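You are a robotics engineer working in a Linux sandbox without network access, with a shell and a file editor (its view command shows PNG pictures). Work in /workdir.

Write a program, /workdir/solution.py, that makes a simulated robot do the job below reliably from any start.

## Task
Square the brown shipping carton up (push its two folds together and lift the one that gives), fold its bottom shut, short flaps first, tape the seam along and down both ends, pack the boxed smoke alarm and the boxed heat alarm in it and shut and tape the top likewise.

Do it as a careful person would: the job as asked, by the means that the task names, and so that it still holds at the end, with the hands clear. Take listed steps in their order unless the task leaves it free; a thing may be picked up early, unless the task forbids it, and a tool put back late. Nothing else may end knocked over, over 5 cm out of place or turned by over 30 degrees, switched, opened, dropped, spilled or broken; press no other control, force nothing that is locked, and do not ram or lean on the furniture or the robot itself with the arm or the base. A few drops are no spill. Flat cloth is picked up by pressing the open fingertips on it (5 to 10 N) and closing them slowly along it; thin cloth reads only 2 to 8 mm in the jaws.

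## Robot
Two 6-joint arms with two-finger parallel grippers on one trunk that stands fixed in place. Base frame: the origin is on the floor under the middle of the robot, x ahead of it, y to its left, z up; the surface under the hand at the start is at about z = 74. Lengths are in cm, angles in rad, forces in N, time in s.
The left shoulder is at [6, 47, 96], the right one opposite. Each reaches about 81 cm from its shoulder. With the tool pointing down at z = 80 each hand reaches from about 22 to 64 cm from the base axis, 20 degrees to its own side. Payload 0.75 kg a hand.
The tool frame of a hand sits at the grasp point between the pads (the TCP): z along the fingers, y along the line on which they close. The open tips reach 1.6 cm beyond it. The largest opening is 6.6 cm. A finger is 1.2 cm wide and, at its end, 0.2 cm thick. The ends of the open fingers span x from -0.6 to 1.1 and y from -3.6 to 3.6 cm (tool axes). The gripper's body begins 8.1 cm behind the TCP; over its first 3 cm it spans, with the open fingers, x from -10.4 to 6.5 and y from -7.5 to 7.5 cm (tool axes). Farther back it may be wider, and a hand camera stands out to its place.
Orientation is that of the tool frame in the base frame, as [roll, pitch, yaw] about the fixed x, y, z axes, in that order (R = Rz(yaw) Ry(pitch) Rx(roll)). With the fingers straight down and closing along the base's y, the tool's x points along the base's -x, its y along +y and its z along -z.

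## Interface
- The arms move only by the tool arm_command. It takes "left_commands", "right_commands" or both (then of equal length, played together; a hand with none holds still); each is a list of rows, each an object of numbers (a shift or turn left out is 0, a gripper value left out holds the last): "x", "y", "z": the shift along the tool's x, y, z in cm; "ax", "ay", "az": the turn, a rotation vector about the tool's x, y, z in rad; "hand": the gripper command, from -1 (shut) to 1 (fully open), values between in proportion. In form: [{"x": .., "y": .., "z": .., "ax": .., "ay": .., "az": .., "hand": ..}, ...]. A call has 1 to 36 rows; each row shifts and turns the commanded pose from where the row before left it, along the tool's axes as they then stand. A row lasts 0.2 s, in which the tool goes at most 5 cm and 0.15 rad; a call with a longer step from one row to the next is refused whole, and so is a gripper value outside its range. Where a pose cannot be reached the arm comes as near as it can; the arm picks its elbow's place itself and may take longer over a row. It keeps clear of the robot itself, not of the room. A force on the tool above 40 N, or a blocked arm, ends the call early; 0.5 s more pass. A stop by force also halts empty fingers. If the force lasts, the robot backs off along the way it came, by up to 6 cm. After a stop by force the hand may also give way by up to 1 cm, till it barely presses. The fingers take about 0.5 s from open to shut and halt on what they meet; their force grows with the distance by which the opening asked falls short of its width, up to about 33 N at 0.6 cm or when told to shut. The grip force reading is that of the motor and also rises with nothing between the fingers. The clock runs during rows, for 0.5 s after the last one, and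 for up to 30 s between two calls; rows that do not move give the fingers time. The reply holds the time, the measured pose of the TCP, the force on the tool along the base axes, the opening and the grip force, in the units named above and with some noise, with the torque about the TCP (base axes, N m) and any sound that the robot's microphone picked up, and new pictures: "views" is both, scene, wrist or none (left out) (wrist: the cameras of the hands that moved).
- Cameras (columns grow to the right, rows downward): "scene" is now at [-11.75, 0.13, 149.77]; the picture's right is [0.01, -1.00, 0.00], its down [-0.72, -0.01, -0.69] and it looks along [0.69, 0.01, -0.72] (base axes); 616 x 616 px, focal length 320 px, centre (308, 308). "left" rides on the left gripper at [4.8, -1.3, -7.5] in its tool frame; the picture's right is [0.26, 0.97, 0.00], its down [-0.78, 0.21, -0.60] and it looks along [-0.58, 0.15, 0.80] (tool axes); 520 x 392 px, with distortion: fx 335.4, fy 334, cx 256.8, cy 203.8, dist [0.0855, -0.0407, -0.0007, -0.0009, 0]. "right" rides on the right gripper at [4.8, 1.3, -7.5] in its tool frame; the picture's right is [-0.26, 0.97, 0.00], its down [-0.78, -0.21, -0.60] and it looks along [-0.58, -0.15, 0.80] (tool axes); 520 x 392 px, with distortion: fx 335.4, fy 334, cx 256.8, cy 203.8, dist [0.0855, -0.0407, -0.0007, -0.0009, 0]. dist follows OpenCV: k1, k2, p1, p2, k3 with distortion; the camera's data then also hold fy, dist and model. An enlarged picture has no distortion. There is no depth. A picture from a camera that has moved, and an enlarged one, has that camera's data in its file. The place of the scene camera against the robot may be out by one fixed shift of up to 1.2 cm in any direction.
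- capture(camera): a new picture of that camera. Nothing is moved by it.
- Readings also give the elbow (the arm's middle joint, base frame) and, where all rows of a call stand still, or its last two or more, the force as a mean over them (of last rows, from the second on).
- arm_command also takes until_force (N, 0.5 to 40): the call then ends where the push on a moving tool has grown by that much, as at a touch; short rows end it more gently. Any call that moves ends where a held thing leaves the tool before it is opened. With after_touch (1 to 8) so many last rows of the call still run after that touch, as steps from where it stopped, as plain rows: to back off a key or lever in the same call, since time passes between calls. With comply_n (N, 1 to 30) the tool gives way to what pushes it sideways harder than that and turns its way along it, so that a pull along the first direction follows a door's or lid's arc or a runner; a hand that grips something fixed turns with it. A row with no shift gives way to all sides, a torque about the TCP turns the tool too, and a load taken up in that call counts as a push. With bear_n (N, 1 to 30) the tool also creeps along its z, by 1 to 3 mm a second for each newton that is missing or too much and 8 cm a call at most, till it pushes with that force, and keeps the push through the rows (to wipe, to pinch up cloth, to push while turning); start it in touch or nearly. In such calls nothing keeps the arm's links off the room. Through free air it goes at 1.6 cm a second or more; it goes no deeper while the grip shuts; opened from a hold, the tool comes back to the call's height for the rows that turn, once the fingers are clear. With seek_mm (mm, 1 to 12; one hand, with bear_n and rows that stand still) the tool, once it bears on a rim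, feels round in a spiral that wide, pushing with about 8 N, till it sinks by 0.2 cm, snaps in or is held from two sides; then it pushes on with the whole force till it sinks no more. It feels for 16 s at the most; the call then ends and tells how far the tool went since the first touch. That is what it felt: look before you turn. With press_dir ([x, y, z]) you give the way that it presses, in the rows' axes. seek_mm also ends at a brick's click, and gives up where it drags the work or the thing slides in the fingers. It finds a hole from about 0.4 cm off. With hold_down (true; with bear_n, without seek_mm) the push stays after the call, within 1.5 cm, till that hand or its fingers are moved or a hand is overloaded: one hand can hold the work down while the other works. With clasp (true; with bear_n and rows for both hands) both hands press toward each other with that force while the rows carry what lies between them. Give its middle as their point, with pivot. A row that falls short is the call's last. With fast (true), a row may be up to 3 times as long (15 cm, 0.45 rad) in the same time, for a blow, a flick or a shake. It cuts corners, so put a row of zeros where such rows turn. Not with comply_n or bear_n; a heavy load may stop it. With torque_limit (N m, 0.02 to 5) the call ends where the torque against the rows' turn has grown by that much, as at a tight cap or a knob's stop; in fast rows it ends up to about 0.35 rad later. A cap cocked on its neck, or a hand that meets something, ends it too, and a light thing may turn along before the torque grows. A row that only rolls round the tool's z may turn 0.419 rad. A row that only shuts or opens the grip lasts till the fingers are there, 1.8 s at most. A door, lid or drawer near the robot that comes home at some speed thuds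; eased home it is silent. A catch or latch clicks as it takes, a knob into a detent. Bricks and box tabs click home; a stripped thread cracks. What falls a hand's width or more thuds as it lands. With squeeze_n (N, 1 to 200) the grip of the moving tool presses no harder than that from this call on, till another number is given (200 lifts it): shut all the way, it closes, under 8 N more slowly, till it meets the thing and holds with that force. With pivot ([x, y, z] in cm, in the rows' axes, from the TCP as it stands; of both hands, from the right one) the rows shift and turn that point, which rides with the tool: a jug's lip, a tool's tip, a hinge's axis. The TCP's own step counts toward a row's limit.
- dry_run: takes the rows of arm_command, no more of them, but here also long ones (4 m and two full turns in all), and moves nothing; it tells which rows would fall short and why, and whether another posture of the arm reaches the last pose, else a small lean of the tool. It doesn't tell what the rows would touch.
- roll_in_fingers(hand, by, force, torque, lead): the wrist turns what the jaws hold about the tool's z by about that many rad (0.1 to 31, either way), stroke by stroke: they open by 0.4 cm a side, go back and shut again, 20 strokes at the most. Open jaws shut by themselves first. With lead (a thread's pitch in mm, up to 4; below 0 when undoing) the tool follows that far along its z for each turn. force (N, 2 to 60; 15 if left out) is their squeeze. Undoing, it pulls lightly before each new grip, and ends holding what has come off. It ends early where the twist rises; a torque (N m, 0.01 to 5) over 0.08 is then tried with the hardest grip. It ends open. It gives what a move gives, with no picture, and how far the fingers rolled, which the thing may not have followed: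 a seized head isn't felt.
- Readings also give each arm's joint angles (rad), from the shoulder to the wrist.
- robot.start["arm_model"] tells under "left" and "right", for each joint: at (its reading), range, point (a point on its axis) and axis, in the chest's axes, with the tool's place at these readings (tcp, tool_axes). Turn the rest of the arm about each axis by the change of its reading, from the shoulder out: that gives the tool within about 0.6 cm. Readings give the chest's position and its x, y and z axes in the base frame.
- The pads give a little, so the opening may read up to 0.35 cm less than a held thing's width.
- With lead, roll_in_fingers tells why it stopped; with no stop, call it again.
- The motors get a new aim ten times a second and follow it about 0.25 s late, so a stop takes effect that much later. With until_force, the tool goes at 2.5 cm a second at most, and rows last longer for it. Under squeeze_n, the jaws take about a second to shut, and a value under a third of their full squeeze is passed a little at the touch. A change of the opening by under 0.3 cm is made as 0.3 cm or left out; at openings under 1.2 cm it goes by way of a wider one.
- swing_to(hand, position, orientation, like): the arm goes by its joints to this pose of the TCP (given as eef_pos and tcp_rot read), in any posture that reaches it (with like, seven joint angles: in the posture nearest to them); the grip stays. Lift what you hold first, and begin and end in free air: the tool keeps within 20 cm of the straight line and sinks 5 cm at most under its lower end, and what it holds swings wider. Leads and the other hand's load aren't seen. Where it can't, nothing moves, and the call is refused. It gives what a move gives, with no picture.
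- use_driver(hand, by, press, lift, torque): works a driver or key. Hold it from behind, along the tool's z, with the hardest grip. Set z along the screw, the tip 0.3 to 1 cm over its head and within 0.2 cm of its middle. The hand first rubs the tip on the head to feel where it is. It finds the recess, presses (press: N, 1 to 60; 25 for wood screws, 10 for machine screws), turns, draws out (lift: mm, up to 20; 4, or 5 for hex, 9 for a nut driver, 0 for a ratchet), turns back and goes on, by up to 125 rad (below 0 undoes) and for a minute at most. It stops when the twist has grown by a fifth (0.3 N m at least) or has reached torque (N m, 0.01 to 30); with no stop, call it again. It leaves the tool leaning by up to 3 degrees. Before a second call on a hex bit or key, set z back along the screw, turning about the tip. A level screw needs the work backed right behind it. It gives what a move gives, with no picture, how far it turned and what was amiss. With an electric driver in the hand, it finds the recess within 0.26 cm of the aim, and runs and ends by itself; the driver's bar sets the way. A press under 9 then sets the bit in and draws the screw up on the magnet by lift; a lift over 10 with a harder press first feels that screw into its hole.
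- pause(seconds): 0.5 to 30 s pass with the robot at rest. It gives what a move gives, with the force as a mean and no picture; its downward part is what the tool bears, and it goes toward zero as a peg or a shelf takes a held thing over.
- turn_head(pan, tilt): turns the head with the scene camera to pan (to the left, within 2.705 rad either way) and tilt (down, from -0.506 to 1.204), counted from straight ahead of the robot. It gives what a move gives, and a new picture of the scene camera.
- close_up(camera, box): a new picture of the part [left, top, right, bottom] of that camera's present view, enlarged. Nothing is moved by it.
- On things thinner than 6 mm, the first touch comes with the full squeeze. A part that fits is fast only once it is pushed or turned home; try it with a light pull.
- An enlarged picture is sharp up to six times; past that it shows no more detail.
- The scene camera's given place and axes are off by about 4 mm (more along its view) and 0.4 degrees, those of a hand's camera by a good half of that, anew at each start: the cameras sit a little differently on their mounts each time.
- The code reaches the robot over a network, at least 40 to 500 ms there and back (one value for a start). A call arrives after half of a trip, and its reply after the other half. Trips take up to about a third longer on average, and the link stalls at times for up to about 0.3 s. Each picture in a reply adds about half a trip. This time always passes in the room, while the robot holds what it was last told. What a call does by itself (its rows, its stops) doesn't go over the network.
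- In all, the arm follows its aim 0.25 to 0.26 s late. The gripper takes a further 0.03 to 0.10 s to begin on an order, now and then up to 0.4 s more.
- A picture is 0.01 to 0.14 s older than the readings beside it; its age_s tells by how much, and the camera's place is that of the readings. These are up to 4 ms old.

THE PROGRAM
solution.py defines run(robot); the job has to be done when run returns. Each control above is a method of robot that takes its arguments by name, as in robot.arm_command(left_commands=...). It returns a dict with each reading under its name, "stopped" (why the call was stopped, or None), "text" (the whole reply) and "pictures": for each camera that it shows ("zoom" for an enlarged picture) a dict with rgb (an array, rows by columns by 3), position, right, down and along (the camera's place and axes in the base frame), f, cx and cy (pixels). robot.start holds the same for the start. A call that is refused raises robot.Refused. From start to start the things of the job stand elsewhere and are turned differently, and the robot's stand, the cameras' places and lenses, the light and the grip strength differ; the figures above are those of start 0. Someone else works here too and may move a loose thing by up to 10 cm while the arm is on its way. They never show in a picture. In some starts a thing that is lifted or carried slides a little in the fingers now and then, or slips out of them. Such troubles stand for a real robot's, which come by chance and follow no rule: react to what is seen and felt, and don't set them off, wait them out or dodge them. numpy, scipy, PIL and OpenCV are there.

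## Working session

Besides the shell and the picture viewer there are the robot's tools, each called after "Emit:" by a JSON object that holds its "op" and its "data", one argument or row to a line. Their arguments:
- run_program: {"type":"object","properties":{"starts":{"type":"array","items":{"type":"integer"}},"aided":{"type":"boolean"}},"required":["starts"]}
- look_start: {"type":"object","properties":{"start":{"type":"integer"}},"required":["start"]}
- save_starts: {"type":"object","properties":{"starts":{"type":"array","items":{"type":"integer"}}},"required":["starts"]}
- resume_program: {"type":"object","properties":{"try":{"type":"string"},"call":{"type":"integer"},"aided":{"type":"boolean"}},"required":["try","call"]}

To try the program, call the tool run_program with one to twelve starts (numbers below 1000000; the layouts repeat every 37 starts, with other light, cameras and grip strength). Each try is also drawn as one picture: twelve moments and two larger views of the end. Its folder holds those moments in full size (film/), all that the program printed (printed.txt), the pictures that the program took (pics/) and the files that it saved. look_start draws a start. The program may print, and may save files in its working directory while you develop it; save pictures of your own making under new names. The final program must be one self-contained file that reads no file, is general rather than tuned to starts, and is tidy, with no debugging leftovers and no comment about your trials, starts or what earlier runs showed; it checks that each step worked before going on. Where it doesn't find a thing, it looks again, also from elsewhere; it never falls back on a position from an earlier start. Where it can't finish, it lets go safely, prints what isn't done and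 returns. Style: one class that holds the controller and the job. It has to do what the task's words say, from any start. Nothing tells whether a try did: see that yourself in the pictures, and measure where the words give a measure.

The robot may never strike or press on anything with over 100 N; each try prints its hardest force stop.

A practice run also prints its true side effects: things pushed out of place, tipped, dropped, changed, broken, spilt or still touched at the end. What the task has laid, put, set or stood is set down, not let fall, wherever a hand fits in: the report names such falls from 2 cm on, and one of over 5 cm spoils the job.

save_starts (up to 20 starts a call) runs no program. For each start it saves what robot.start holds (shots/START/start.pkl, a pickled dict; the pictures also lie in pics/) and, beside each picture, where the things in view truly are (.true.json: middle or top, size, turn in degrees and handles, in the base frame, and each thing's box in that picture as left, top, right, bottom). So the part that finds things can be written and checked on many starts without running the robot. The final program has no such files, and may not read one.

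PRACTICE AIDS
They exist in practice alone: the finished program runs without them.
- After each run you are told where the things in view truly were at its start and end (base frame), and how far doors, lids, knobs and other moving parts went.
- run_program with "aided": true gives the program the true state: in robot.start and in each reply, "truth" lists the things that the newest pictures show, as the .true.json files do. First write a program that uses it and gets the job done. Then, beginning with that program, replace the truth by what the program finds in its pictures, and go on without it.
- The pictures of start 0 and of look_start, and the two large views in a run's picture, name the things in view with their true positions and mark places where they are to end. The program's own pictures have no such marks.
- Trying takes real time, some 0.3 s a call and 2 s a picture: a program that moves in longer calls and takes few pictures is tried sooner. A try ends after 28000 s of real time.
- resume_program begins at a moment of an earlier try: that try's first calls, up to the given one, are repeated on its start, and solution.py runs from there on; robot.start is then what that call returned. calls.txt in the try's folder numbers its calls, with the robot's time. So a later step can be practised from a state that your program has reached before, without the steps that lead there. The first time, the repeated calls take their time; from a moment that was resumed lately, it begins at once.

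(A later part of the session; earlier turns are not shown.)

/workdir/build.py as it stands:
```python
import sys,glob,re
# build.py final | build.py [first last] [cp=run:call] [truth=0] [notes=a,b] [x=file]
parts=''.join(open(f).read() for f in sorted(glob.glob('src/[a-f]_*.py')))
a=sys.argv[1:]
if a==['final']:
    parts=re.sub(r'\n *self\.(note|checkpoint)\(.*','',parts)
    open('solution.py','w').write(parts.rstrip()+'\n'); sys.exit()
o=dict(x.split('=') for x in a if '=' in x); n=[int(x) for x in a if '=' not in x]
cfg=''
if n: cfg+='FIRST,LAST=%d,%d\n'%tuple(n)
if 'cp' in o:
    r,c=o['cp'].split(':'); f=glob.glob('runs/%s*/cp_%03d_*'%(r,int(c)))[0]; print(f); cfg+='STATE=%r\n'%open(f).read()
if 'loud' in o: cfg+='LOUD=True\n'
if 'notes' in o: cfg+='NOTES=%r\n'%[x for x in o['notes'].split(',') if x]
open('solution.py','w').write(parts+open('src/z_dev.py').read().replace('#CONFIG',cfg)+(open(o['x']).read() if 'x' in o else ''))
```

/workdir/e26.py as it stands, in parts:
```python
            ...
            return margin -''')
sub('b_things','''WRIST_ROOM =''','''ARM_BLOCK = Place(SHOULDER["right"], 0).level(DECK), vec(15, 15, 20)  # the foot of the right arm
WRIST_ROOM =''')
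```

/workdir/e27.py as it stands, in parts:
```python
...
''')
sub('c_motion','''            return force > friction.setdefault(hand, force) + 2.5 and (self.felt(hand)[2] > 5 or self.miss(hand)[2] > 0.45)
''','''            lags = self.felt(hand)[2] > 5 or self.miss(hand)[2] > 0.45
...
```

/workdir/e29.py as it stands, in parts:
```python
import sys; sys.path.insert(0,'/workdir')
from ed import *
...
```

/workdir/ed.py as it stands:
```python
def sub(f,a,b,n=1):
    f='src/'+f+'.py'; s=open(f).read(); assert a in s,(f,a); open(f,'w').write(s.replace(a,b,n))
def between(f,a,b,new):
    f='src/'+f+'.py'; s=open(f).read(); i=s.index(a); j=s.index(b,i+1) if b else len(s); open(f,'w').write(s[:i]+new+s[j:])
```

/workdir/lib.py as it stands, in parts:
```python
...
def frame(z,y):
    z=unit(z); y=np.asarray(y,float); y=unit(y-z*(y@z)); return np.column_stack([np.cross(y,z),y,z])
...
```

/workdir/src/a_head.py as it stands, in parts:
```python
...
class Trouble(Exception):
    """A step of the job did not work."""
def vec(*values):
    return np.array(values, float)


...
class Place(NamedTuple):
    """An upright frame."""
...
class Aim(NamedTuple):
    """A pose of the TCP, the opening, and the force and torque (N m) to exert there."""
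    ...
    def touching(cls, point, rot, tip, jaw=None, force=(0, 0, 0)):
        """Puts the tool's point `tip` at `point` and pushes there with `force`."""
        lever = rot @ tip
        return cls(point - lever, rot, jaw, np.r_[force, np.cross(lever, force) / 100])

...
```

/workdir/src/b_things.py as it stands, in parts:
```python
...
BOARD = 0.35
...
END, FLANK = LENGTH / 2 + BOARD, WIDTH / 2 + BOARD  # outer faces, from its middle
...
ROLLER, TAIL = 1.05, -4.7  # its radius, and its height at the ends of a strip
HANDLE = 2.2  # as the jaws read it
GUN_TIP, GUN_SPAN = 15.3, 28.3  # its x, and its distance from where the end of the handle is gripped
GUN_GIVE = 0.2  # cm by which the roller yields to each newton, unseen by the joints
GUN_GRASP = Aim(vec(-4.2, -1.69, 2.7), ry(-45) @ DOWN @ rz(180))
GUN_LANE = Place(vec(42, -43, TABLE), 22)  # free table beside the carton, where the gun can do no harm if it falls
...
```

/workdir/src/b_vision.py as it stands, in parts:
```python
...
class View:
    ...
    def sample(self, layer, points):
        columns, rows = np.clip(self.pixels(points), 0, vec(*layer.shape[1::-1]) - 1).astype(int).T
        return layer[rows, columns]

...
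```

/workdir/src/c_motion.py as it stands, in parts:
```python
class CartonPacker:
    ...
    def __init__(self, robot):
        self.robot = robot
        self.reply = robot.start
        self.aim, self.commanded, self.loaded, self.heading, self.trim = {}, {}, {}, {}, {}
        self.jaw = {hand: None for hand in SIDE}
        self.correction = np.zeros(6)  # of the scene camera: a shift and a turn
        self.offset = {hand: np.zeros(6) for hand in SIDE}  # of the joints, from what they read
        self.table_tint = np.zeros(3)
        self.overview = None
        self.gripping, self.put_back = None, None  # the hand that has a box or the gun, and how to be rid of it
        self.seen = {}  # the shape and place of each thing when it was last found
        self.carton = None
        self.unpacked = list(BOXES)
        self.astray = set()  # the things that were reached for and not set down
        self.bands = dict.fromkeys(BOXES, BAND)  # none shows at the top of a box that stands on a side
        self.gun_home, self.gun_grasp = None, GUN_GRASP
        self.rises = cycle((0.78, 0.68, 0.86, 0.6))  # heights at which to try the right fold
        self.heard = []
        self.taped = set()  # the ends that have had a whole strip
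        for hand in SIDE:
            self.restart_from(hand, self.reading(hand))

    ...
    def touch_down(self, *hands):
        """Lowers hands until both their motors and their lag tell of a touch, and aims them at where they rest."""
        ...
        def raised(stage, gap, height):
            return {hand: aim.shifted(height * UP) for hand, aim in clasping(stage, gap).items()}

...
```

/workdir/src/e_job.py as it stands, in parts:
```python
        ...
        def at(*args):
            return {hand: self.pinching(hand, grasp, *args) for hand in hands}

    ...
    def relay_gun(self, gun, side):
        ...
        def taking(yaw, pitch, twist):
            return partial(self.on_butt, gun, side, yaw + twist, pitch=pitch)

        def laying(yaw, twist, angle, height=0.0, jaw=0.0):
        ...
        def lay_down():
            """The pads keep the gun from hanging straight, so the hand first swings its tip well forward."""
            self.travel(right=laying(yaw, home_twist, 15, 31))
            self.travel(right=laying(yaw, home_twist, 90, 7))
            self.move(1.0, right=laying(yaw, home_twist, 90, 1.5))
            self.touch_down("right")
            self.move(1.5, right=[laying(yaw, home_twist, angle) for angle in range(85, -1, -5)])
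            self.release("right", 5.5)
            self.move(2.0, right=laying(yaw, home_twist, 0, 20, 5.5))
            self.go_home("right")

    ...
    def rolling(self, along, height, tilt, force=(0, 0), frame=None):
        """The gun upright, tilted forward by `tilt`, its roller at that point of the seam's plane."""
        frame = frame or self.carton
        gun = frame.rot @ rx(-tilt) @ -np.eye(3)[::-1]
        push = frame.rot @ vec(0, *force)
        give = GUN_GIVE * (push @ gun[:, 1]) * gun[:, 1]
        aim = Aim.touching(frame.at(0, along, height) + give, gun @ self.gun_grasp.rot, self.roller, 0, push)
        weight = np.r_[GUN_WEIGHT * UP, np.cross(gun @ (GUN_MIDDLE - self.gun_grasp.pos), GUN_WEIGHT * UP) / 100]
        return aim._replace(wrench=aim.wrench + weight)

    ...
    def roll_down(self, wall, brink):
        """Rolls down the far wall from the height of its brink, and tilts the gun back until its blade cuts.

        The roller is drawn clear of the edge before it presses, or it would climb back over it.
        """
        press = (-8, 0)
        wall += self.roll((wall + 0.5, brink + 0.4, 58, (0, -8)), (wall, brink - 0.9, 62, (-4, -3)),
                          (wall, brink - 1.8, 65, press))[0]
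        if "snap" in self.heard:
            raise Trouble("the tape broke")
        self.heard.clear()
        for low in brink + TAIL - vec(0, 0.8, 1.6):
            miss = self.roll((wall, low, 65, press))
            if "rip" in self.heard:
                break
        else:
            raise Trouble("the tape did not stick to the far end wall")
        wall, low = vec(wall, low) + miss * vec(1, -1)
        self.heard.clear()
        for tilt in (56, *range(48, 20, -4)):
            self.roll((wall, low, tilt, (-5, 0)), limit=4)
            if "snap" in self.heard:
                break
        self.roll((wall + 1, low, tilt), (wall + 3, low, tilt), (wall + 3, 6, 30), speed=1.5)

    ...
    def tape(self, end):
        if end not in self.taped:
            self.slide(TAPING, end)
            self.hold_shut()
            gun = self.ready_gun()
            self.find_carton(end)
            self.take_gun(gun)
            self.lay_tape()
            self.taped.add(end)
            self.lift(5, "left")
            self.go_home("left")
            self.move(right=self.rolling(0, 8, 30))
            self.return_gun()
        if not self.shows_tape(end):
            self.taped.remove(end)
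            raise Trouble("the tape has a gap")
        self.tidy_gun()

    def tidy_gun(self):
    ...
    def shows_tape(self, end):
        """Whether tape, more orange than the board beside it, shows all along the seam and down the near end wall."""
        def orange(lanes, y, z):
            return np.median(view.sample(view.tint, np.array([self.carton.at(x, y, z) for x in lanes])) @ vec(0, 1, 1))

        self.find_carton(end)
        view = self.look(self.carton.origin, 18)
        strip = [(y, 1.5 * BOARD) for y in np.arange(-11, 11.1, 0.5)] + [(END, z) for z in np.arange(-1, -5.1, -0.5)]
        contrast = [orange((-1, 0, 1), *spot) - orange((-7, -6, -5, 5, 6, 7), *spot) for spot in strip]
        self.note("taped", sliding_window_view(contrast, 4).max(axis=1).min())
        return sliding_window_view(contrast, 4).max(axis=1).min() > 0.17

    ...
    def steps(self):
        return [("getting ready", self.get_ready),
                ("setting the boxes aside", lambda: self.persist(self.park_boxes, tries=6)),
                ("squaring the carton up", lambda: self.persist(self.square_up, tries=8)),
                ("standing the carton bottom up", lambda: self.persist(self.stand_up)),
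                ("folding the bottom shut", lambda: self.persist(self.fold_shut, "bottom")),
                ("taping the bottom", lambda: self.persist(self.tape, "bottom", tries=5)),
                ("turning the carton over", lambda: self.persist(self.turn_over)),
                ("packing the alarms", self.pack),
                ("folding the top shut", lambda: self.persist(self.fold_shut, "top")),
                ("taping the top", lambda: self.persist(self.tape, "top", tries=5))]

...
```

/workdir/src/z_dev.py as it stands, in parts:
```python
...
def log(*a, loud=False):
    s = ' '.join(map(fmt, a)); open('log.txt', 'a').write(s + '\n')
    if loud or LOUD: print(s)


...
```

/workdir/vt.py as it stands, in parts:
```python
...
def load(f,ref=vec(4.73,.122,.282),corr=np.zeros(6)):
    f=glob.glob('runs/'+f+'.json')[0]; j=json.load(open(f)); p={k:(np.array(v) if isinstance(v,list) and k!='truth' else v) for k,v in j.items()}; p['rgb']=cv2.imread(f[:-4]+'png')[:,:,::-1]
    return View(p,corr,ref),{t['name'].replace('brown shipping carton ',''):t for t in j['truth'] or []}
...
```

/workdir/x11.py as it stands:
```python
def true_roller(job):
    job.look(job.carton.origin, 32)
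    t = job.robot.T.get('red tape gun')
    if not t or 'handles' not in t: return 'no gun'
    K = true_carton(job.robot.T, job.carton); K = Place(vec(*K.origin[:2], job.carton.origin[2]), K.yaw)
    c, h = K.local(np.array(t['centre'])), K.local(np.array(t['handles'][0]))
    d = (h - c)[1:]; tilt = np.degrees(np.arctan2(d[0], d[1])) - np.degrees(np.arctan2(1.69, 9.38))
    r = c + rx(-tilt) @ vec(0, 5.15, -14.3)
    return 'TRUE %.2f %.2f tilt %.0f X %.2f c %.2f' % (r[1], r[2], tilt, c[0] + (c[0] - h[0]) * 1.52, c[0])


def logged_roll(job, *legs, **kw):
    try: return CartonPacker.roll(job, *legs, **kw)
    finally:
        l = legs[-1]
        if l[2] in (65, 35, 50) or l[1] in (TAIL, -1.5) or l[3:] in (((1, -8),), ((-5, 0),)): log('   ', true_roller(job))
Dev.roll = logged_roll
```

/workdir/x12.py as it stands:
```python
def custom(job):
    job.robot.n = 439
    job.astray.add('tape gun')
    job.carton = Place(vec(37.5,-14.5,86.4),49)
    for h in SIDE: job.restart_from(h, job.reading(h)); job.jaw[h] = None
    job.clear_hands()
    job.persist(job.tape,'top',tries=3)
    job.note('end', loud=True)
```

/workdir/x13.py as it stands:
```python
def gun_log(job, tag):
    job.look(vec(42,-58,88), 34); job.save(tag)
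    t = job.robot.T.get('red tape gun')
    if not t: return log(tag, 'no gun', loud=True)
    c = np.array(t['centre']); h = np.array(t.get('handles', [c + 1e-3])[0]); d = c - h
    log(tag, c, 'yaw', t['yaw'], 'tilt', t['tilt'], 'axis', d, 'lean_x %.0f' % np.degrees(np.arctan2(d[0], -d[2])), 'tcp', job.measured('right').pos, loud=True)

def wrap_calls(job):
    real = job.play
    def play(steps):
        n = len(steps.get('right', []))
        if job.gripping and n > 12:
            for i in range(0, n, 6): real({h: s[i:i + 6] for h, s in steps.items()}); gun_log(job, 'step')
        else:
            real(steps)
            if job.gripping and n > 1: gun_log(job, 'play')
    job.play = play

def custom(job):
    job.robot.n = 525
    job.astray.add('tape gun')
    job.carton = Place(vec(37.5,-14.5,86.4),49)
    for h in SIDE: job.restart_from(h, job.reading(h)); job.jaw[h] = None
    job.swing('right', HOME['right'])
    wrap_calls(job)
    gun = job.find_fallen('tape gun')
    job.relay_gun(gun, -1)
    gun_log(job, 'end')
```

```bash
cd /workdir && cat > /tmp/p.py <<'E'
import sys; sys.path.insert(0,'/workdir')
from ed import *
sub('e_job','''            return partial(self.on_butt, gun, side, yaw + twist, pitch=pitch)
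''','''            return partial(self.on_butt, gun.raised(0 if side > 0 else -HANDLE_DIP), side, yaw + twist, pitch=pitch)
''')
sub('b_things','''GUN_TIP, GUN_SPAN''','''HANDLE_DIP = 0.7  # by which its end lies lower when the gun is upside down
GUN_TIP, GUN_SPAN''')
E
python3 /tmp/p.py; python3 build.py cp=147_start97:410 x=x13.py notes=x; tail -12 runs/151_start97/log.txt | cut -c1-200
```

```text
runs/147_start97/cp_410_9_taping_the_top.b64
534 fallen tape gun 0 (39.4 -66.1 74.0|182) 0.58 0.43  
536 relay 0 12 0 0 0.22  
538 q arrival 0.10 [-0.04 -0.09 -0.02]  
539 still (39.4 -66.1 74.0|182) (39.4 -66.1 74.0|182) 106.62 106.62 0.58  
540 q arrival 0.27 [-0.02 -0.13 -0.24]  
step [ 39.7 -65.5  80.9] yaw 179.00 tilt 163 axis [-8.9  1.9 -2.7] lean_x -73 tcp [ 52.21 -67.29  85.5 ]
  TEXT 547 stopped in row 6 (right hand): the held thing left the tool; the commanded pose is now the measured one
FAILED Trouble('a thing slipped out of the fingers') ['custom:1929', 'relay_gun:1508', 'move:596', 'play:1915', 'play:562', 'after_stop:576']
548 failed  | (37.3 -14.6 80.5|48) [28.2 -6.4 80.5] [ 31.5 -21.1  80.5] wall 90 B - - - - T 90 90 89 88
```

Emit:
{"op": "resume_program", "data": {
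  "try": "149_start97",
  "call": 525,
  "aided": true
}}

```text
start 97: the program ran to its end; ended at 943 s after 49 calls; force stops 1, the hardest at 40 N; side effects: shipper back top is still touched; shipper front top is still touched; sh gun is still touched; picture: runs/152_start97/film.png
truly, at the start (base frame, cm): boxed smoke alarm middle [34.6, 9.2, 79.2], turned 108.0 degrees; brown shipping carton inside top [34.7, -17.2, 82.8], turned -73.0 degrees; boxed heat alarm middle [55.4, 6.4, 79.2], turned -167.0 degrees; brown shipping carton back bottom flap middle [35.0, -34.9, 75.2], turned to 0.0 degrees (shut 90.0, open 0.0); brown shipping carton front bottom flap middle [30.0, -18.7, 74.2], turned to 0.0 degrees (shut 90.0, open 0.0); brown shipping carton left bottom flap middle [29.4, -15.2, 74.9], turned to 0.0 degrees (shut 90.0, open 0.0); brown shipping carton back wall middle [45.2, -31.8, 75.2], turned to 178.0 degrees (shut 90.0, open 0.0); brown shipping carton left wall middle [39.2, -12.2, 74.9], turned to 2.0 degrees (shut 90.0, open 0.0); brown shipping carton back top flap middle [55.3, -28.7, 75.2], turned to 0.0 degrees (shut 90.0, open 0.0); brown shipping carton left top flap middle [48.9, -9.2, 74.9], turned to 0.0 degrees (shut 90.0, open 0.0); brown shipping carton front top flap middle [50.3, -12.4, 74.2], turned to 0.0 degrees (shut 90.0, open 0.0)
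truly, at the end (base frame, cm): brown shipping carton middle [43.0, -8.0, 80.5], turned -42.0 degrees; boxed smoke alarm middle [41.1, -17.7, 79.9], turned 135.0 degrees; brown shipping carton left top flap middle [31.4, -9.3, 86.4], turned to 89.7 degrees (shut 90.0, open 0.0); brown shipping carton back top flap middle [34.4, -17.8, 86.9], turned to 89.0 degrees (shut 90.0, open 0.0); brown shipping carton front top flap middle [40.1, -11.3, 86.8], turned to 89.8 degrees (shut 90.0, open 0.0); brown shipping carton left wall middle [28.2, -6.4, 80.5], turned to 89.7 degrees (shut 90.0, open 0.0); brown shipping carton back wall middle [31.5, -21.0, 80.5], turned to 90.3 degrees (shut 90.0, open 0.0); brown shipping carton right top flap middle [43.1, -19.8, 86.4], turned to 89.7 degrees (shut 90.0, open 0.0); red tape gun middle [43.1, -63.5, 77.3], turned 4.0 degrees; alarm cover middle [51.0, -85.5, 76.4], turned -65.0 degrees; alarm chassis middle [47.0, -101.0, 75.8], turned -90.0 degrees; carton leaflet middle [73.7, -15.4, 87.3], turned -91.0 degrees
truly, parts that move: brown shipping carton back bottom flap turns from 90 (shut) to 0 (open) degrees: 0 at the start, 0 to 0 on the way, 0 at the end; brown shipping carton front bottom flap turns from 90 (shut) to 0 (open) degrees: 0 at the start, 0 to 0 on the way, 0 at the end; brown shipping carton left bottom flap turns from 90 (shut) to 0 (open) degrees: 0 at the start, 0 to 0 on the way, 0 at the end; brown shipping carton back wall turns from 90 (shut) to 0 (open) degrees: 178 at the start, 90.3 to 178 on the way, 90.3 at the end; brown shipping carton left wall turns from 90 (shut) to 0 (open) degrees: 2 at the start, 2 to 89.7 on the way, 89.7 at the end; brown shipping carton back top flap turns from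 90 (shut) to 0 (open) degrees: 0 at the start, 0 to 89.3 on the way, 89 at the end; brown shipping carton left top flap turns from 90 (shut) to 0 (open) degrees: 0 at the start, 0 to 89.7 on the way, 89.7 at the end; brown shipping carton front top flap turns from 90 (shut) to 0 (open) degrees: 0 at the start, 0 to 90 on the way, 89.8 at the end
534 fallen tape gun 0 (39.4 -66.1 74.0|182) 0.58 0.43  
536 relay 0 12 0 0 0.22  
step [ 39.5 -65.7  80.8] yaw 179.00 tilt 163 axis [-8.9  1.9 -2.7] lean_x -73 tcp [ 52.29 -67.37  84.76]
step [ 41.3 -65.7  85.1] yaw 179.00 tilt 142 axis [-7.4  1.8 -5.8] lean_x -52 tcp [ 52.29 -67.29  93.52]
step [ 46.7 -65.5  89.1] yaw 177.00 tilt 111 axis [-3.3  1.9 -8.8] lean_x -21 tcp [ 52.3  -67.22 102.3 ]
step [ 47.  -65.7  96.7] yaw 178.00 tilt 110 axis [-3.2  1.8 -8.7] lean_x -20 tcp [ 52.38 -67.22 109.9 ]
play [ 24.4 -64.7 102.1] yaw -178.00 tilt 112 axis [-3.6  1.6 -8.7] lean_x -22 tcp [ 30.67 -66.04 115.28]
play [ 60.6 -61.   94.8] yaw 10.00 tilt 76 axis [ 2.1  2.1 -9. ] lean_x 13 tcp [ 58.05 -62.93 109.48]
play [ 60.6 -61.2  89.3] yaw 8.00 tilt 76 axis [ 2.2  2.  -9. ] lean_x 14 tcp [ 58.04 -63.06 104.01]
play [ 60.7 -61.2  89.3] yaw 8.00 tilt 75 axis [ 2.3  2.  -9. ] lean_x 14 tcp [ 58.02 -63.04 103.95]
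play [ 60.6 -61.1  89.3] yaw 8.00 tilt 75 axis [ 2.2  2.1 -9. ] lean_x 14 tcp [ 57.97 -63.02 103.96]
play [ 60.9 -61.2  89.3] yaw 7.00 tilt 75 axis [ 2.4  2.  -9. ] lean_x 15 tcp [ 58.09 -63.05 103.9 ]
step [ 55.  -62.2  88.8] yaw 4.00 tilt 68 axis [ 3.4  2.  -8.7] lean_x 21 tcp [ 50.79 -64.06 103.15]
step [ 51.1 -62.5  87.6] yaw 4.00 tilt 54 axis [ 5.3  2.1 -7.6] lean_x 35 tcp [ 43.93 -64.56 100.66]
step [ 47.9 -62.8  85.6] yaw 4.00 tilt 40 axis [ 7.1  2.3 -6. ] lean_x 50 tcp [ 38.14 -65.13  96.58]
step [ 45.4 -63.1  82.8] yaw 4.00 tilt 25 axis [ 8.4  2.3 -3.9] lean_x 65 tcp [ 33.64 -65.58  90.96]
step [ 43.6 -63.4  79.4] yaw 4.00 tilt 10 axis [ 9.1  2.4 -1.7] lean_x 79 tcp [ 30.68 -65.98  84.41]
  TEXT 573 stopped in row 6 (right hand): the force on the tool passed its limit at 40 N (the readings are from after the
FAILED Trouble('stopped in row 6 (right hand): the force on the tool passed its limit at 40 N (the readings are from after the stop); the commanded pose is now the measured one') ['custom:1930', 'relay_gun:1511', 'lay_down:1485', 'move:597', 'play:1916', 'play:563', 'after_stop:574']
574 failed  | (37.2 -14.6 80.5|48) [28.2 -6.4 80.5] [ 31.5 -21.   80.5] wall 90 B - - - - T 90 90 90 89
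```

```bash
cd /workdir && cat > /tmp/p.py <<'E'
import sys; sys.path.insert(0,'/workdir')
from ed import *
sub('e_job','''for angle in range(85, -1, -5)])
''','''for angle in range(84, 0, -5)])
            self.touch_down("right")
''')
E
python3 /tmp/p.py; python3 build.py cp=147_start97:410 x=x12.py notes=x
```

```text
runs/147_start97/cp_410_9_taping_the_top.b64
```

Emit:
{"op": "resume_program", "data": {
  "try": "147_start97",
  "call": 439,
  "aided": true
}}

```text
start 97: the program ran to its end; ended at 1090 s after 192 calls; force stops 0; side effects: none; picture: runs/153_start97/film.png
truly, at the start (base frame, cm): boxed smoke alarm middle [34.6, 9.2, 79.2], turned 108.0 degrees; brown shipping carton inside top [34.7, -17.2, 82.8], turned -73.0 degrees; boxed heat alarm middle [55.4, 6.4, 79.2], turned -167.0 degrees; brown shipping carton back bottom flap middle [35.0, -34.9, 75.2], turned to 0.0 degrees (shut 90.0, open 0.0); brown shipping carton front bottom flap middle [30.0, -18.7, 74.2], turned to 0.0 degrees (shut 90.0, open 0.0); brown shipping carton left bottom flap middle [29.4, -15.2, 74.9], turned to 0.0 degrees (shut 90.0, open 0.0); brown shipping carton back wall middle [45.2, -31.8, 75.2], turned to 178.0 degrees (shut 90.0, open 0.0); brown shipping carton left wall middle [39.2, -12.2, 74.9], turned to 2.0 degrees (shut 90.0, open 0.0); brown shipping carton back top flap middle [55.3, -28.7, 75.2], turned to 0.0 degrees (shut 90.0, open 0.0); brown shipping carton left top flap middle [48.9, -9.2, 74.9], turned to 0.0 degrees (shut 90.0, open 0.0); brown shipping carton front top flap middle [50.3, -12.4, 74.2], turned to 0.0 degrees (shut 90.0, open 0.0)
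truly, at the end (base frame, cm): brown shipping carton middle [43.3, -7.8, 80.5], turned -40.0 degrees; boxed smoke alarm middle [41.7, -17.6, 79.9], turned 138.0 degrees; red tape gun middle [41.7, -63.3, 76.9], turned 4.0 degrees; alarm cover middle [51.0, -85.5, 76.4], turned -65.0 degrees; small circuit board middle [27.5, -87.9, 76.1], turned -90.0 degrees; pink board rest middle [27.5, -88.0, 74.7], turned -90.0 degrees; alarm chassis middle [47.0, -101.0, 75.8], turned -90.0 degrees; brown shipping carton right wall middle [47.1, -22.3, 80.5], turned to 89.7 degrees (shut 90.0, open 0.0); brown shipping carton back wall middle [32.2, -21.2, 80.5], turned to 90.3 degrees (shut 90.0, open 0.0)
truly, parts that move: brown shipping carton back bottom flap turns from 90 (shut) to 0 (open) degrees: 0 at the start, 0 to 0 on the way, 0 at the end; brown shipping carton front bottom flap turns from 90 (shut) to 0 (open) degrees: 0 at the start, 0 to 90 on the way, 90 at the end; brown shipping carton left bottom flap turns from 90 (shut) to 0 (open) degrees: 0 at the start, 0 to 0 on the way, 0 at the end; brown shipping carton back wall turns from 90 (shut) to 0 (open) degrees: 178 at the start, 90.3 to 178 on the way, 90.3 at the end; brown shipping carton left wall turns from 90 (shut) to 0 (open) degrees: 2 at the start, 2 to 89.7 on the way, 89.7 at the end; brown shipping carton back top flap turns from 90 (shut) to 0 (open) degrees: 0 at the start, 0 to 90.1 on the way, 90.1 at the end; brown shipping carton left top flap turns from 90 (shut) to 0 (open) degrees: 0 at the start, 0 to 89.9 on the way, 89.8 at the end; brown shipping carton front top flap turns from 90 (shut) to 0 (open) degrees: 0 at the start, 0 to 90.1 on the way, 90.1 at the end
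461 fallen tape gun 1 (50.4 -49.5 74.0|129) 0.54 0.14  
474 fallen tape gun 0 (39.4 -60.1 74.0|184) 0.58 0.41  
476 relay 0 12 0 0 0.22  
509 fallen tape gun 1 (41.2 -61.7 74.0|24) 0.62 0.92  
526 retry tape a thing slipped out of the fingers  | (37.3 -14.6 80.5|48) [28.2 -6.5 80.5] [ 31.5 -21.1  80.5] wall 90 B - - - - T 90 90 90 89
547 fallen tape gun 1 (47.6 -54.2 74.0|112) 0.71 0.89  
599 retry tape a thing slipped out of the fingers  | (37.8 -14.5 80.5|50) [28.4 -6.7 80.5] [ 32.2 -21.2  80.5] wall 90 B - - - - T 90 90 90 90
614 fallen tape gun 1 (43.2 -45.0 74.0|58) 0.70 0.94  
FAILED Trouble('a thing slipped out of the fingers') ['custom:1911', 'persist:768', 'tape:1721', 'tidy_gun:1731', 'return_gun:1561', 'settle:628', 'play:563', 'after_stop:577']
  return _methods._mean(a, axis=axis, dtype=dtype,
  ret = ret.dtype.type(ret / rcount)
631 failed  | (37.8 -14.5 80.5|nan) wall - B - - - - T - - - -
```

```bash
cd /workdir && grep -v -E "q down|q arrival| roll " runs/153_start97/log.txt | cut -c1-170; python3 - <<'E'
import json,glob
for f in sorted(glob.glob('runs/14[67]_*/g*_gun_held.json')):
    d=json.load(open(f)); print(f.split('/')[1][4:], d['read']['right_grasp_force'], d['read']['right_gripper_width'], end='; ')
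E
```

```text
449 seen carton (37.8 -14.5 86.4|49) 0.85 58.24  ERR 0.41 0.21 0.3 | (37.4 -14.7 80.5|49) wall - B - - - - T 88 88 52 52
452 still (37.8 -14.5 86.4|49) (37.8 -14.5 86.4|49) 339.72 340.47 0.71  
453 held shut [-0.33  7.22  1.06]  
461 fallen tape gun 1 (50.4 -49.5 74.0|129) 0.54 0.14  
474 fallen tape gun 0 (39.4 -60.1 74.0|184) 0.58 0.41  
476 relay 0 12 0 0 0.22  
480 still (39.4 -60.1 74.0|184) (39.4 -60.1 74.0|184) 101.46 101.90 0.56  
485 hanging  
509 fallen tape gun 1 (41.2 -61.7 74.0|24) 0.62 0.92  
513 seen tape gun (42.6 -63.4 74.0|4) 0.92  
514 seen carton (37.3 -13.9 86.4|48) 0.60 90.35  ERR 0.00 0.71 -0.2 | (37.3 -14.6 80.5|48) [28.2 -6.5 80.5] [ 31.6 -21.1  80.5] wall 90 B - - - - T 90 90 90 89
518 still (42.6 -63.4 74.0|4) (42.7 -63.4 74.0|4) 109.18 109.43 0.91  
  TEXT 525 stopped in row 6 (right hand): the held thing left the tool; the commanded pose is now the measured one
526 retry tape a thing slipped out of the fingers  | (37.3 -14.6 80.5|48) [28.2 -6.5 80.5] [ 31.5 -21.1  80.5] wall 90 B - - - - T 90 90 90 89
535 seen carton (37.6 -14.3 86.4|49) 0.84 57.07  ERR 0.27 0.30 0.6 | (37.3 -14.6 80.5|48) wall - B - - - - T 88 88 52 52
538 still (37.6 -14.3 86.4|49) (37.6 -14.3 86.4|49) 341.00 341.14 0.71  
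539 held shut [-0.33  7.27  1.02]  
547 fallen tape gun 1 (47.6 -54.2 74.0|112) 0.71 0.89  
551 seen tape gun (49.1 -54.8 74.0|95) 0.89  ERR 0.24 0.49 0.2
552 seen carton (37.4 -14.1 86.4|48) 0.61 90.11  ERR 0.07 0.54 0.1 | (37.3 -14.6 80.5|48) [28.2 -6.5 80.5] [ 31.5 -21.1  80.5] wall 90 B - - - - T 90 90 88 87
558 still (49.1 -54.8 74.0|95) (49.1 -54.8 74.0|94) 86.56 87.19 0.83  
565 gun held [-4.56 -1.69  2.5 ] [ 0.   -6.79  0.  ] 0.46  
576 on top  
587 far edge  
  TEXT 598 stopped in row 11 (right hand): the held thing left the tool; the commanded pose is now the measured one
599 retry tape a thing slipped out of the fingers  | (37.8 -14.5 80.5|50) [28.4 -6.7 80.5] [ 32.2 -21.2  80.5] wall 90 B - - - - T 90 90 90 90
605 seen carton (37.9 -14.1 86.4|51) 0.95 88.30  ERR 0.13 0.39 0.8 | (37.8 -14.5 80.5|50) wall - B - - - - T 90 90 90 90
606 taped 0.54  
614 fallen tape gun 1 (43.2 -45.0 74.0|58) 0.70 0.94  
618 seen tape gun (45.2 -46.4 74.0|34) 0.94  ERR 0.12 0.31 0.7
622 still (45.2 -46.4 74.0|34) (45.2 -46.3 74.0|34) 103.23 103.54 0.93  
  TEXT 630 stopped in row 1 (right hand): the held thing left the tool; the commanded pose is now the measured one
FAILED Trouble('a thing slipped out of the fingers') ['custom:1911', 'persist:768', 'tape:1721', 'tidy_gun:1731', 'return_gun:1561', 'settle:628', 'play:563', 'after_stop
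631 failed  | (37.8 -14.5 80.5|nan) wall - B - - - - T - - - -
start105 32.9 2.16; start105 29.3 2.16; start110 22.4 2.18; start110 21.7 2.18; start111 33.0 2.16; start111 32.5 2.16; start113 33.1 2.16; start113 33.1 2.16; start37 32.7 2.17; start37 32.5 2.17; start39 33.3 2.16; start39 29.4 2.18; start50 25.3 2.16; start50 25.1 2.16; start51 26.9 2.18; start51 26.9 2.18; start58 28.1 2.17; start58 28.0 2.17; start62 32.8 2.16; start62 33.3 2.16; start68 33.0 2.17; start68 33.0 2.17; start90 24.0 2.17; start90 22.7 2.17; start105 29.9 2.16; start105 30.2 2.16; start105 32.5 2.16; start105 30.5 2.16; start110 22.0 2.18; start110 22.2 2.18; start111 33.2 2.16; start111 32.9 2.16; start113 29.7 2.16; start113 30.3 2.16; start37 33.1 2.17; start37 33.2 2.17; start39 30.4 2.18; start39 33.0 2.18; start56 27.7 2.18; start56 28.1 2.18; start81 21.3 2.18; start81 21.1 2.18; start83 20.4 2.18; start83 21.1 2.18; start90 21.7 2.17; start90 22.9 2.17; start97 27.2 2.17; start98 20.5 2.2; start98 21.4 2.2; start98 21.1 2.2; start98 20.7 2.2; start98 20.9 2.2; 
```

```bash
cd /workdir && cat > tail.py <<'E'
from vt import *
import re
for f in sorted(sum((glob.glob('runs/%s_*/log.txt'%r) for r in sys.argv[1:]),[])):
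    L=open(f).read().split('\n'); out=[]
    for i,l in enumerate(L):
        if re.match(r'\d+ taped',l):
            n=[int(x.split()[0]) for x in L[:i] if ' seen carton' in x][-1]
            g=glob.glob(f[:-7]+'g%03d_carton.json'%n)[0]; j=json.load(open(g)); v,T=load(g[5:-5],np.array(j['tint']),np.array(j['corr']))
            c=Place(np.array(j['place'][:3]),j['place'][3])
            o=lambda lanes,y,z: np.median(v.sample(v.tint,np.array([c.at(x,y,z) for x in lanes]))@vec(0,1,1))
            zs=np.arange(-1,-12.1,-0.2); k=np.array([o((-1,0,1),END,z)-o((-7,-6,-5,5,6,7),END,z) for z in zs])>0.2
            ch=[('%.1f'%zs[i]) for i in range(1,len(zs)) if k[i]!=k[i-1]]
            out.append(('B' if c.origin[2]>90 else 'T')+('+' if k[0] else '-')+','.join(ch))
    print(f.split('/')[1],' '.join(out))
E
python3 tail.py 139 146 147 148
```

```text
139_start102 B+-6.2 T+-5.6,-6.6
139_start103 B+-5.6 T+-5.4,-6.2
139_start104 B+-6.2 T+-6.2,-7.0
139_start105 B+-6.0 T+-5.6,-6.6
139_start106 B+-6.2 T+-5.8,-6.6
139_start107 B+-6.2 T+-5.4,-6.2
139_start108 B+-6.2 T+-5.6,-6.4
139_start109 B+-6.2 T+-5.6,-6.6
139_start110 B+-5.8 T+-5.6,-6.6
139_start111 B+-6.2 T+-5.6,-6.4
139_start43 B+-6.0 T+-6.2,-7.0
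139_start90 B+-6.4 T+-5.6,-6.6
146_start105 B+-6.2 T+-5.6,-6.4
146_start110 B+-5.8 T+-6.0,-6.8
146_start111 B+-6.0 T+-5.6,-6.6
146_start113 B+-6.4 T+-6.0,-6.8
146_start37 B+-5.8 T+-5.6,-6.4
146_start39 B+-6.2 T+-5.8,-6.8
146_start50 B+-6.2 T+-5.8,-6.6
146_start51 B+-6.2 T+-5.6,-6.4
146_start58 B+-5.8 T+-5.6,-6.4
146_start62 B+-6.2 T+-5.6,-6.6
146_start68 B+-6.2 T+-5.8,-6.8
146_start90 B+-6.2 T+-5.8,-6.6
147_start105 B+-4.0 T+-3.6,-8.4 T+-3.6,-8.4 T+-3.6,-8.6
147_start110 B+-5.8 T+-5.8,-6.8
147_start111 B+-6.2 T+-5.8,-6.6
147_start113 B+-6.4 T+-5.8,-6.6
147_start37 B+-4.2 T+-5.6,-8.4
147_start39 B+-6.2 T+-5.8,-6.8
147_start56 B+-6.2 T+-5.8,-6.6
147_start81 B+-6.0 T+-5.4,-6.2
147_start83 B+-5.8 T+-5.6,-6.4
147_start90 B+-6.4 T+-5.8,-6.6
147_start97 B+-6.0
147_start98 B+-5.8
148_start105 B+-6.2
148_start106 B+-6.0
148_start107 B+-6.4
148_start114 B+-5.8
148_start61 B+-5.8
148_start83 B+-6.0
148_start97 B+-6.2
148_start98 B+-5.6
```

```bash
cd /workdir && cat > /tmp/p.py <<'E'
import sys; sys.path.insert(0,'/workdir')
from ed import *
sub('e_job','''        aim = Aim.touching(frame.at(0, along, height) + give, gun @ self.gun_grasp.rot, self.roller, 0, push)
''','''        spot = frame.at(GUN_DRIFT * (END + along), along, height)
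        aim = Aim.touching(spot + give, gun @ self.gun_grasp.rot, self.roller, 0, push)
''')
sub('b_things','''GUN_GRASP = ''','''GUN_DRIFT = 0.025  # cm by which it strays sideways for each centimetre along the seam
GUN_GRASP = ''')
sub('e_job','for low in brink + TAIL - vec(0, 0.8, 1.6):','for low in brink + self.tail - vec(0, 0.8, 1.6):')
sub('e_job','''            self.taped.remove(end)
            raise Trouble("the tape has a gap")
''','''            self.taped.remove(end)
            self.tail = TAIL - 0.7
            raise Trouble("the tape has a gap or ends short")
''')
sub('c_motion','''        self.taped = set()''','''        self.tail = TAIL  # the height down to which to roll on the far wall
        self.taped = set()''')
sub('e_job','''        strip = [(y, 1.5 * BOARD) for y in np.arange(-11, 11.1, 0.5)] + [(END, z) for z in np.arange(-1, -5.1, -0.5)]''',
'''        strip = [(y, 1.5 * BOARD) for y in np.arange(-11, 11.1, 0.5)] + [(END, -z) for z in np.arange(1.1, 6.2, 0.5)]''')
sub('e_job','"bottom", tries=5','"bottom", tries=8')
sub('e_job','"top", tries=5','"top", tries=8')
E
python3 /tmp/p.py; python3 build.py notes=x x=x11.py
```

```text
(no output)
```

Emit:
{"op": "run_program", "data": {
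  "starts": [97,98,115,116,117,118,119,120,121,122,123,124],
  "aided": true
}}

```text
start 97: the program ran to its end; ended at 900 s after 521 calls; force stops 0; side effects: none; picture: runs/154_start97/film.png
truly, at the start (base frame, cm): boxed smoke alarm middle [34.6, 9.2, 79.2], turned 108.0 degrees; brown shipping carton inside top [34.7, -17.2, 82.8], turned -73.0 degrees; boxed heat alarm middle [55.4, 6.4, 79.2], turned -167.0 degrees; brown shipping carton back bottom flap middle [35.0, -34.9, 75.2], turned to 0.0 degrees (shut 90.0, open 0.0); brown shipping carton front bottom flap middle [30.0, -18.7, 74.2], turned to 0.0 degrees (shut 90.0, open 0.0); brown shipping carton left bottom flap middle [29.4, -15.2, 74.9], turned to 0.0 degrees (shut 90.0, open 0.0); brown shipping carton back wall middle [45.2, -31.8, 75.2], turned to 178.0 degrees (shut 90.0, open 0.0); brown shipping carton left wall middle [39.2, -12.2, 74.9], turned to 2.0 degrees (shut 90.0, open 0.0); brown shipping carton back top flap middle [55.3, -28.7, 75.2], turned to 0.0 degrees (shut 90.0, open 0.0); brown shipping carton left top flap middle [48.9, -9.2, 74.9], turned to 0.0 degrees (shut 90.0, open 0.0); brown shipping carton front top flap middle [50.3, -12.4, 74.2], turned to 0.0 degrees (shut 90.0, open 0.0)
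truly, at the end (base frame, cm): brown shipping carton middle [43.0, -8.1, 80.5], turned -40.0 degrees; brown shipping carton back top flap middle [34.7, -18.1, 86.8], turned to 90.0 degrees (shut 90.0, open 0.0); brown shipping carton right top flap middle [43.5, -19.8, 86.4], turned to 89.8 degrees (shut 90.0, open 0.0); brown shipping carton back wall middle [31.9, -21.4, 80.5], turned to 90.3 degrees (shut 90.0, open 0.0); brown shipping carton front top flap middle [40.3, -11.4, 86.8], turned to 90.1 degrees (shut 90.0, open 0.0); brown shipping carton left top flap middle [31.5, -9.7, 86.4], turned to 89.8 degrees (shut 90.0, open 0.0); brown shipping carton right wall middle [46.8, -22.6, 80.5], turned to 89.7 degrees (shut 90.0, open 0.0)
truly, parts that move: brown shipping carton back bottom flap turns from 90 (shut) to 0 (open) degrees: 0 at the start, -5.3 to 90.3 on the way, 90 at the end; brown shipping carton front bottom flap turns from 90 (shut) to 0 (open) degrees: 0 at the start, -3.7 to 90.3 on the way, 90 at the end; brown shipping carton left bottom flap turns from 90 (shut) to 0 (open) degrees: 0 at the start, 0 to 102.5 on the way, 89.7 at the end; brown shipping carton back wall turns from 90 (shut) to 0 (open) degrees: 178 at the start, 45 to 178 on the way, 90.3 at the end; brown shipping carton left wall turns from 90 (shut) to 0 (open) degrees: 2 at the start, 2 to 135 on the way, 89.7 at the end; brown shipping carton back top flap turns from 90 (shut) to 0 (open) degrees: 0 at the start, -7.4 to 90.3 on the way, 90 at the end; brown shipping carton left top flap turns from 90 (shut) to 0 (open) degrees: 0 at the start, 0 to 97.1 on the way, 89.8 at the end; brown shipping carton front top flap turns from 90 (shut) to 0 (open) degrees: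 0 at the start, -10.2 to 90.3 on the way, 90.1 at the end
40 retry park_boxes a thing slipped out of the fingers  |  [ 39.2 -12.2  74.9] [ 45.2 -31.8  75.2] wall 2 B 0 - 0 0 T 0 - 0 -
48 fallen smoke alarm 0 (44.5 12.5 74.0|104) -0.13 0.85  
521 end  | (37.5 -14.8 80.5|50) wall - B - - - 90 T 90 90 90 90

start 98: the program ran to its end; ended at 915 s after 518 calls; force stops 0; side effects: none; picture: runs/154_start98/film.png
truly, at the start (base frame, cm): brown shipping carton middle [38.5, -12.2, 74.2], turned -91.0 degrees; boxed smoke alarm middle [37.6, 9.0, 79.2], turned -17.0 degrees; brown shipping carton inside top [32.8, -12.1, 82.8], turned -91.0 degrees; boxed heat alarm middle [60.8, 3.9, 79.2], turned 156.0 degrees; brown shipping carton left bottom flap middle [28.3, -8.6, 74.9], turned to 0.0 degrees (shut 90.0, open 0.0); brown shipping carton front bottom flap middle [27.9, -12.1, 74.2], turned to 0.0 degrees (shut 90.0, open 0.0); brown shipping carton left wall middle [38.5, -8.7, 74.9], turned to 2.0 degrees (shut 90.0, open 0.0); brown shipping carton back bottom flap middle [27.7, -29.1, 75.2], turned to 0.0 degrees (shut 90.0, open 0.0); brown shipping carton back wall middle [38.3, -29.2, 75.2], turned to 178.0 degrees (shut 90.0, open 0.0); brown shipping carton left top flap middle [48.8, -8.8, 74.9], turned to 0.0 degrees (shut 90.0, open 0.0); brown shipping carton front top flap middle [49.1, -12.3, 74.2], turned to 0.0 degrees (shut 90.0, open 0.0); brown shipping carton back top flap middle [48.9, -29.3, 75.2], turned to 0.0 degrees (shut 90.0, open 0.0)
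truly, at the end (base frame, cm): brown shipping carton middle [43.7, -8.1, 80.5], turned -42.0 degrees; boxed smoke alarm middle [41.7, -17.6, 79.9], turned -43.0 degrees; boxed heat alarm middle [33.5, -10.3, 79.9], turned 138.0 degrees; brown shipping carton back top flap middle [35.0, -17.9, 86.8], turned to 90.2 degrees (shut 90.0, open 0.0); brown shipping carton right top flap middle [43.8, -19.9, 86.4], turned to 90.0 degrees (shut 90.0, open 0.0); brown shipping carton back wall middle [32.1, -21.1, 80.5], turned to 90.0 degrees (shut 90.0, open 0.0); brown shipping carton right wall middle [47.0, -22.7, 80.5], turned to 90.0 degrees (shut 90.0, open 0.0); brown shipping carton front top flap middle [40.8, -11.4, 86.8], turned to 90.3 degrees (shut 90.0, open 0.0); brown shipping carton left top flap middle [32.0, -9.4, 86.4], turned to 90.0 degrees (shut 90.0, open 0.0); red tape gun middle [48.4, -58.4, 76.9], turned 4.0 degrees
truly, parts that move: brown shipping carton left bottom flap turns from 90 (shut) to 0 (open) degrees: 0 at the start, 0 to 101.4 on the way, 89.7 at the end; brown shipping carton front bottom flap turns from 90 (shut) to 0 (open) degrees: 0 at the start, -7.6 to 90.3 on the way, 90 at the end; brown shipping carton left wall turns from 90 (shut) to 0 (open) degrees: 2 at the start, 2 to 135 on the way, 90 at the end; brown shipping carton back bottom flap turns from 90 (shut) to 0 (open) degrees: 0 at the start, -4.4 to 90.3 on the way, 90 at the end; brown shipping carton back wall turns from 90 (shut) to 0 (open) degrees: 178 at the start, 45 to 178 on the way, 90 at the end; brown shipping carton left top flap turns from 90 (shut) to 0 (open) degrees: 0 at the start, 0 to 97.9 on the way, 90 at the end; brown shipping carton front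 top flap turns from 90 (shut) to 0 (open) degrees: 0 at the start, -7.5 to 90.3 on the way, 90.3 at the end; brown shipping carton back top flap turns from 90 (shut) to 0 (open) degrees: 0 at the start, -9.1 to 90.3 on the way, 90.2 at the end
518 end  | (37.9 -14.6 80.5|48) wall - B - - - 90 T 90 90 90 90

start 115: the program ran to its end; ended at 1155 s after 531 calls; force stops 0; side effects: none; picture: runs/154_start115/film.png
truly, at the start (base frame, cm): brown shipping carton middle [44.0, -15.5, 74.2], turned -90.0 degrees; boxed smoke alarm middle [33.6, 9.0, 79.2], turned 22.0 degrees; brown shipping carton inside top [38.3, -15.5, 82.8], turned -90.0 degrees; boxed heat alarm middle [51.7, 17.3, 79.2], turned 49.0 degrees; brown shipping carton left bottom flap middle [33.8, -12.0, 74.9], turned to 0.0 degrees (shut 90.0, open 0.0); brown shipping carton front bottom flap middle [33.4, -15.5, 74.2], turned to 0.0 degrees (shut 90.0, open 0.0); brown shipping carton left wall middle [44.0, -12.0, 74.9], turned to 2.0 degrees (shut 90.0, open 0.0); brown shipping carton back bottom flap middle [33.4, -32.5, 75.2], turned to 0.0 degrees (shut 90.0, open 0.0); brown shipping carton back wall middle [44.0, -32.5, 75.2], turned to 178.0 degrees (shut 90.0, open 0.0); brown shipping carton left top flap middle [54.2, -12.0, 74.9], turned to 0.0 degrees (shut 90.0, open 0.0); brown shipping carton front top flap middle [54.6, -15.5, 74.2], turned to 0.0 degrees (shut 90.0, open 0.0); brown shipping carton back top flap middle [54.6, -32.5, 75.2], turned to 0.0 degrees (shut 90.0, open 0.0)
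truly, at the end (base frame, cm): brown shipping carton middle [43.4, -7.4, 80.5], turned -42.0 degrees; boxed smoke alarm middle [41.6, -16.9, 79.9], turned -37.0 degrees; brown shipping carton inside top [37.6, -13.9, 74.8], turned -42.0 degrees; boxed heat alarm middle [33.0, -9.2, 79.9], turned 141.0 degrees; brown shipping carton back top flap middle [34.7, -17.2, 86.8], turned to 90.0 degrees (shut 90.0, open 0.0); brown shipping carton right top flap middle [43.5, -19.2, 86.4], turned to 89.9 degrees (shut 90.0, open 0.0); brown shipping carton back wall middle [31.8, -20.4, 80.5], turned to 90.2 degrees (shut 90.0, open 0.0); brown shipping carton right wall middle [46.7, -22.1, 80.5], turned to 89.8 degrees (shut 90.0, open 0.0); brown shipping carton front top flap middle [40.5, -10.7, 86.8], turned to 90.2 degrees (shut 90.0, open 0.0); brown shipping carton left top flap middle [31.8, -8.7, 86.4], turned to 89.9 degrees (shut 90.0, open 0.0); red tape gun middle [47.9, -58.4, 76.9], turned 7.0 degrees
truly, parts that move: brown shipping carton left bottom flap turns from 90 (shut) to 0 (open) degrees: 0 at the start, 0 to 103.4 on the way, 89.7 at the end; brown shipping carton front bottom flap turns from 90 (shut) to 0 (open) degrees: 0 at the start, -3.7 to 90.3 on the way, 90 at the end; brown shipping carton left wall turns from 90 (shut) to 0 (open) degrees: 2 at the start, 2 to 135 on the way, 89.8 at the end; brown shipping carton back bottom flap turns from 90 (shut) to 0 (open) degrees: 0 at the start, -3.3 to 90.3 on the way, 90 at the end; brown shipping carton back wall turns from 90 (shut) to 0 (open) degrees: 178 at the start, 45 to 178 on the way, 90.2 at the end; brown shipping carton left top flap turns from 90 (shut) to 0 (open) degrees: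 0 at the start, 0 to 97.7 on the way, 89.9 at the end; brown shipping carton front top flap turns from 90 (shut) to 0 (open) degrees: 0 at the start, -4.9 to 90.3 on the way, 90.2 at the end; brown shipping carton back top flap turns from 90 (shut) to 0 (open) degrees: 0 at the start, -7 to 90.3 on the way, 90 at the end
433 retry tape the tape gun has slid in the fingers  | (37.8 -14.1 80.5|49) wall 90 B 90 - 90 90 T 90 90 90 90 gun x -16.5 tilt 95
531 end  | (37.6 -13.9 80.5|48) wall - B - - - 90 T 90 90 90 90

start 116: the program ran to its end; ended at 947 s after 502 calls; force stops 0; side effects: none; picture: runs/154_start116/film.png
truly, at the start (base frame, cm): boxed smoke alarm middle [30.8, 4.6, 79.2], turned 70.0 degrees; brown shipping carton inside top [29.3, -26.7, 82.8], turned -62.0 degrees; boxed heat alarm middle [48.6, 4.4, 79.2], turned 162.0 degrees; brown shipping carton left top flap middle [41.7, -16.1, 74.9], turned to 0.0 degrees (shut 90.0, open 0.0); brown shipping carton left wall middle [32.7, -20.9, 74.9], turned to 2.0 degrees (shut 90.0, open 0.0); brown shipping carton back wall middle [42.3, -39.0, 75.2], turned to 178.0 degrees (shut 90.0, open 0.0); brown shipping carton front top flap middle [43.7, -19.0, 74.2], turned to 0.0 degrees (shut 90.0, open 0.0); brown shipping carton back bottom flap middle [32.9, -44.0, 75.2], turned to 0.0 degrees (shut 90.0, open 0.0); brown shipping carton back top flap middle [51.7, -34.1, 75.2], turned to -0.0 degrees (shut 90.0, open 0.0); brown shipping carton front bottom flap middle [24.9, -29.0, 74.2], turned to 0.0 degrees (shut 90.0, open 0.0); brown shipping carton left bottom flap middle [23.6, -25.7, 74.9], turned to 0.0 degrees (shut 90.0, open 0.0); red tape gun middle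 [42.4, -63.8, 76.9], turned 5.0 degrees; carton leaflet middle [72.3, -32.0, 87.3], turned -100.0 degrees
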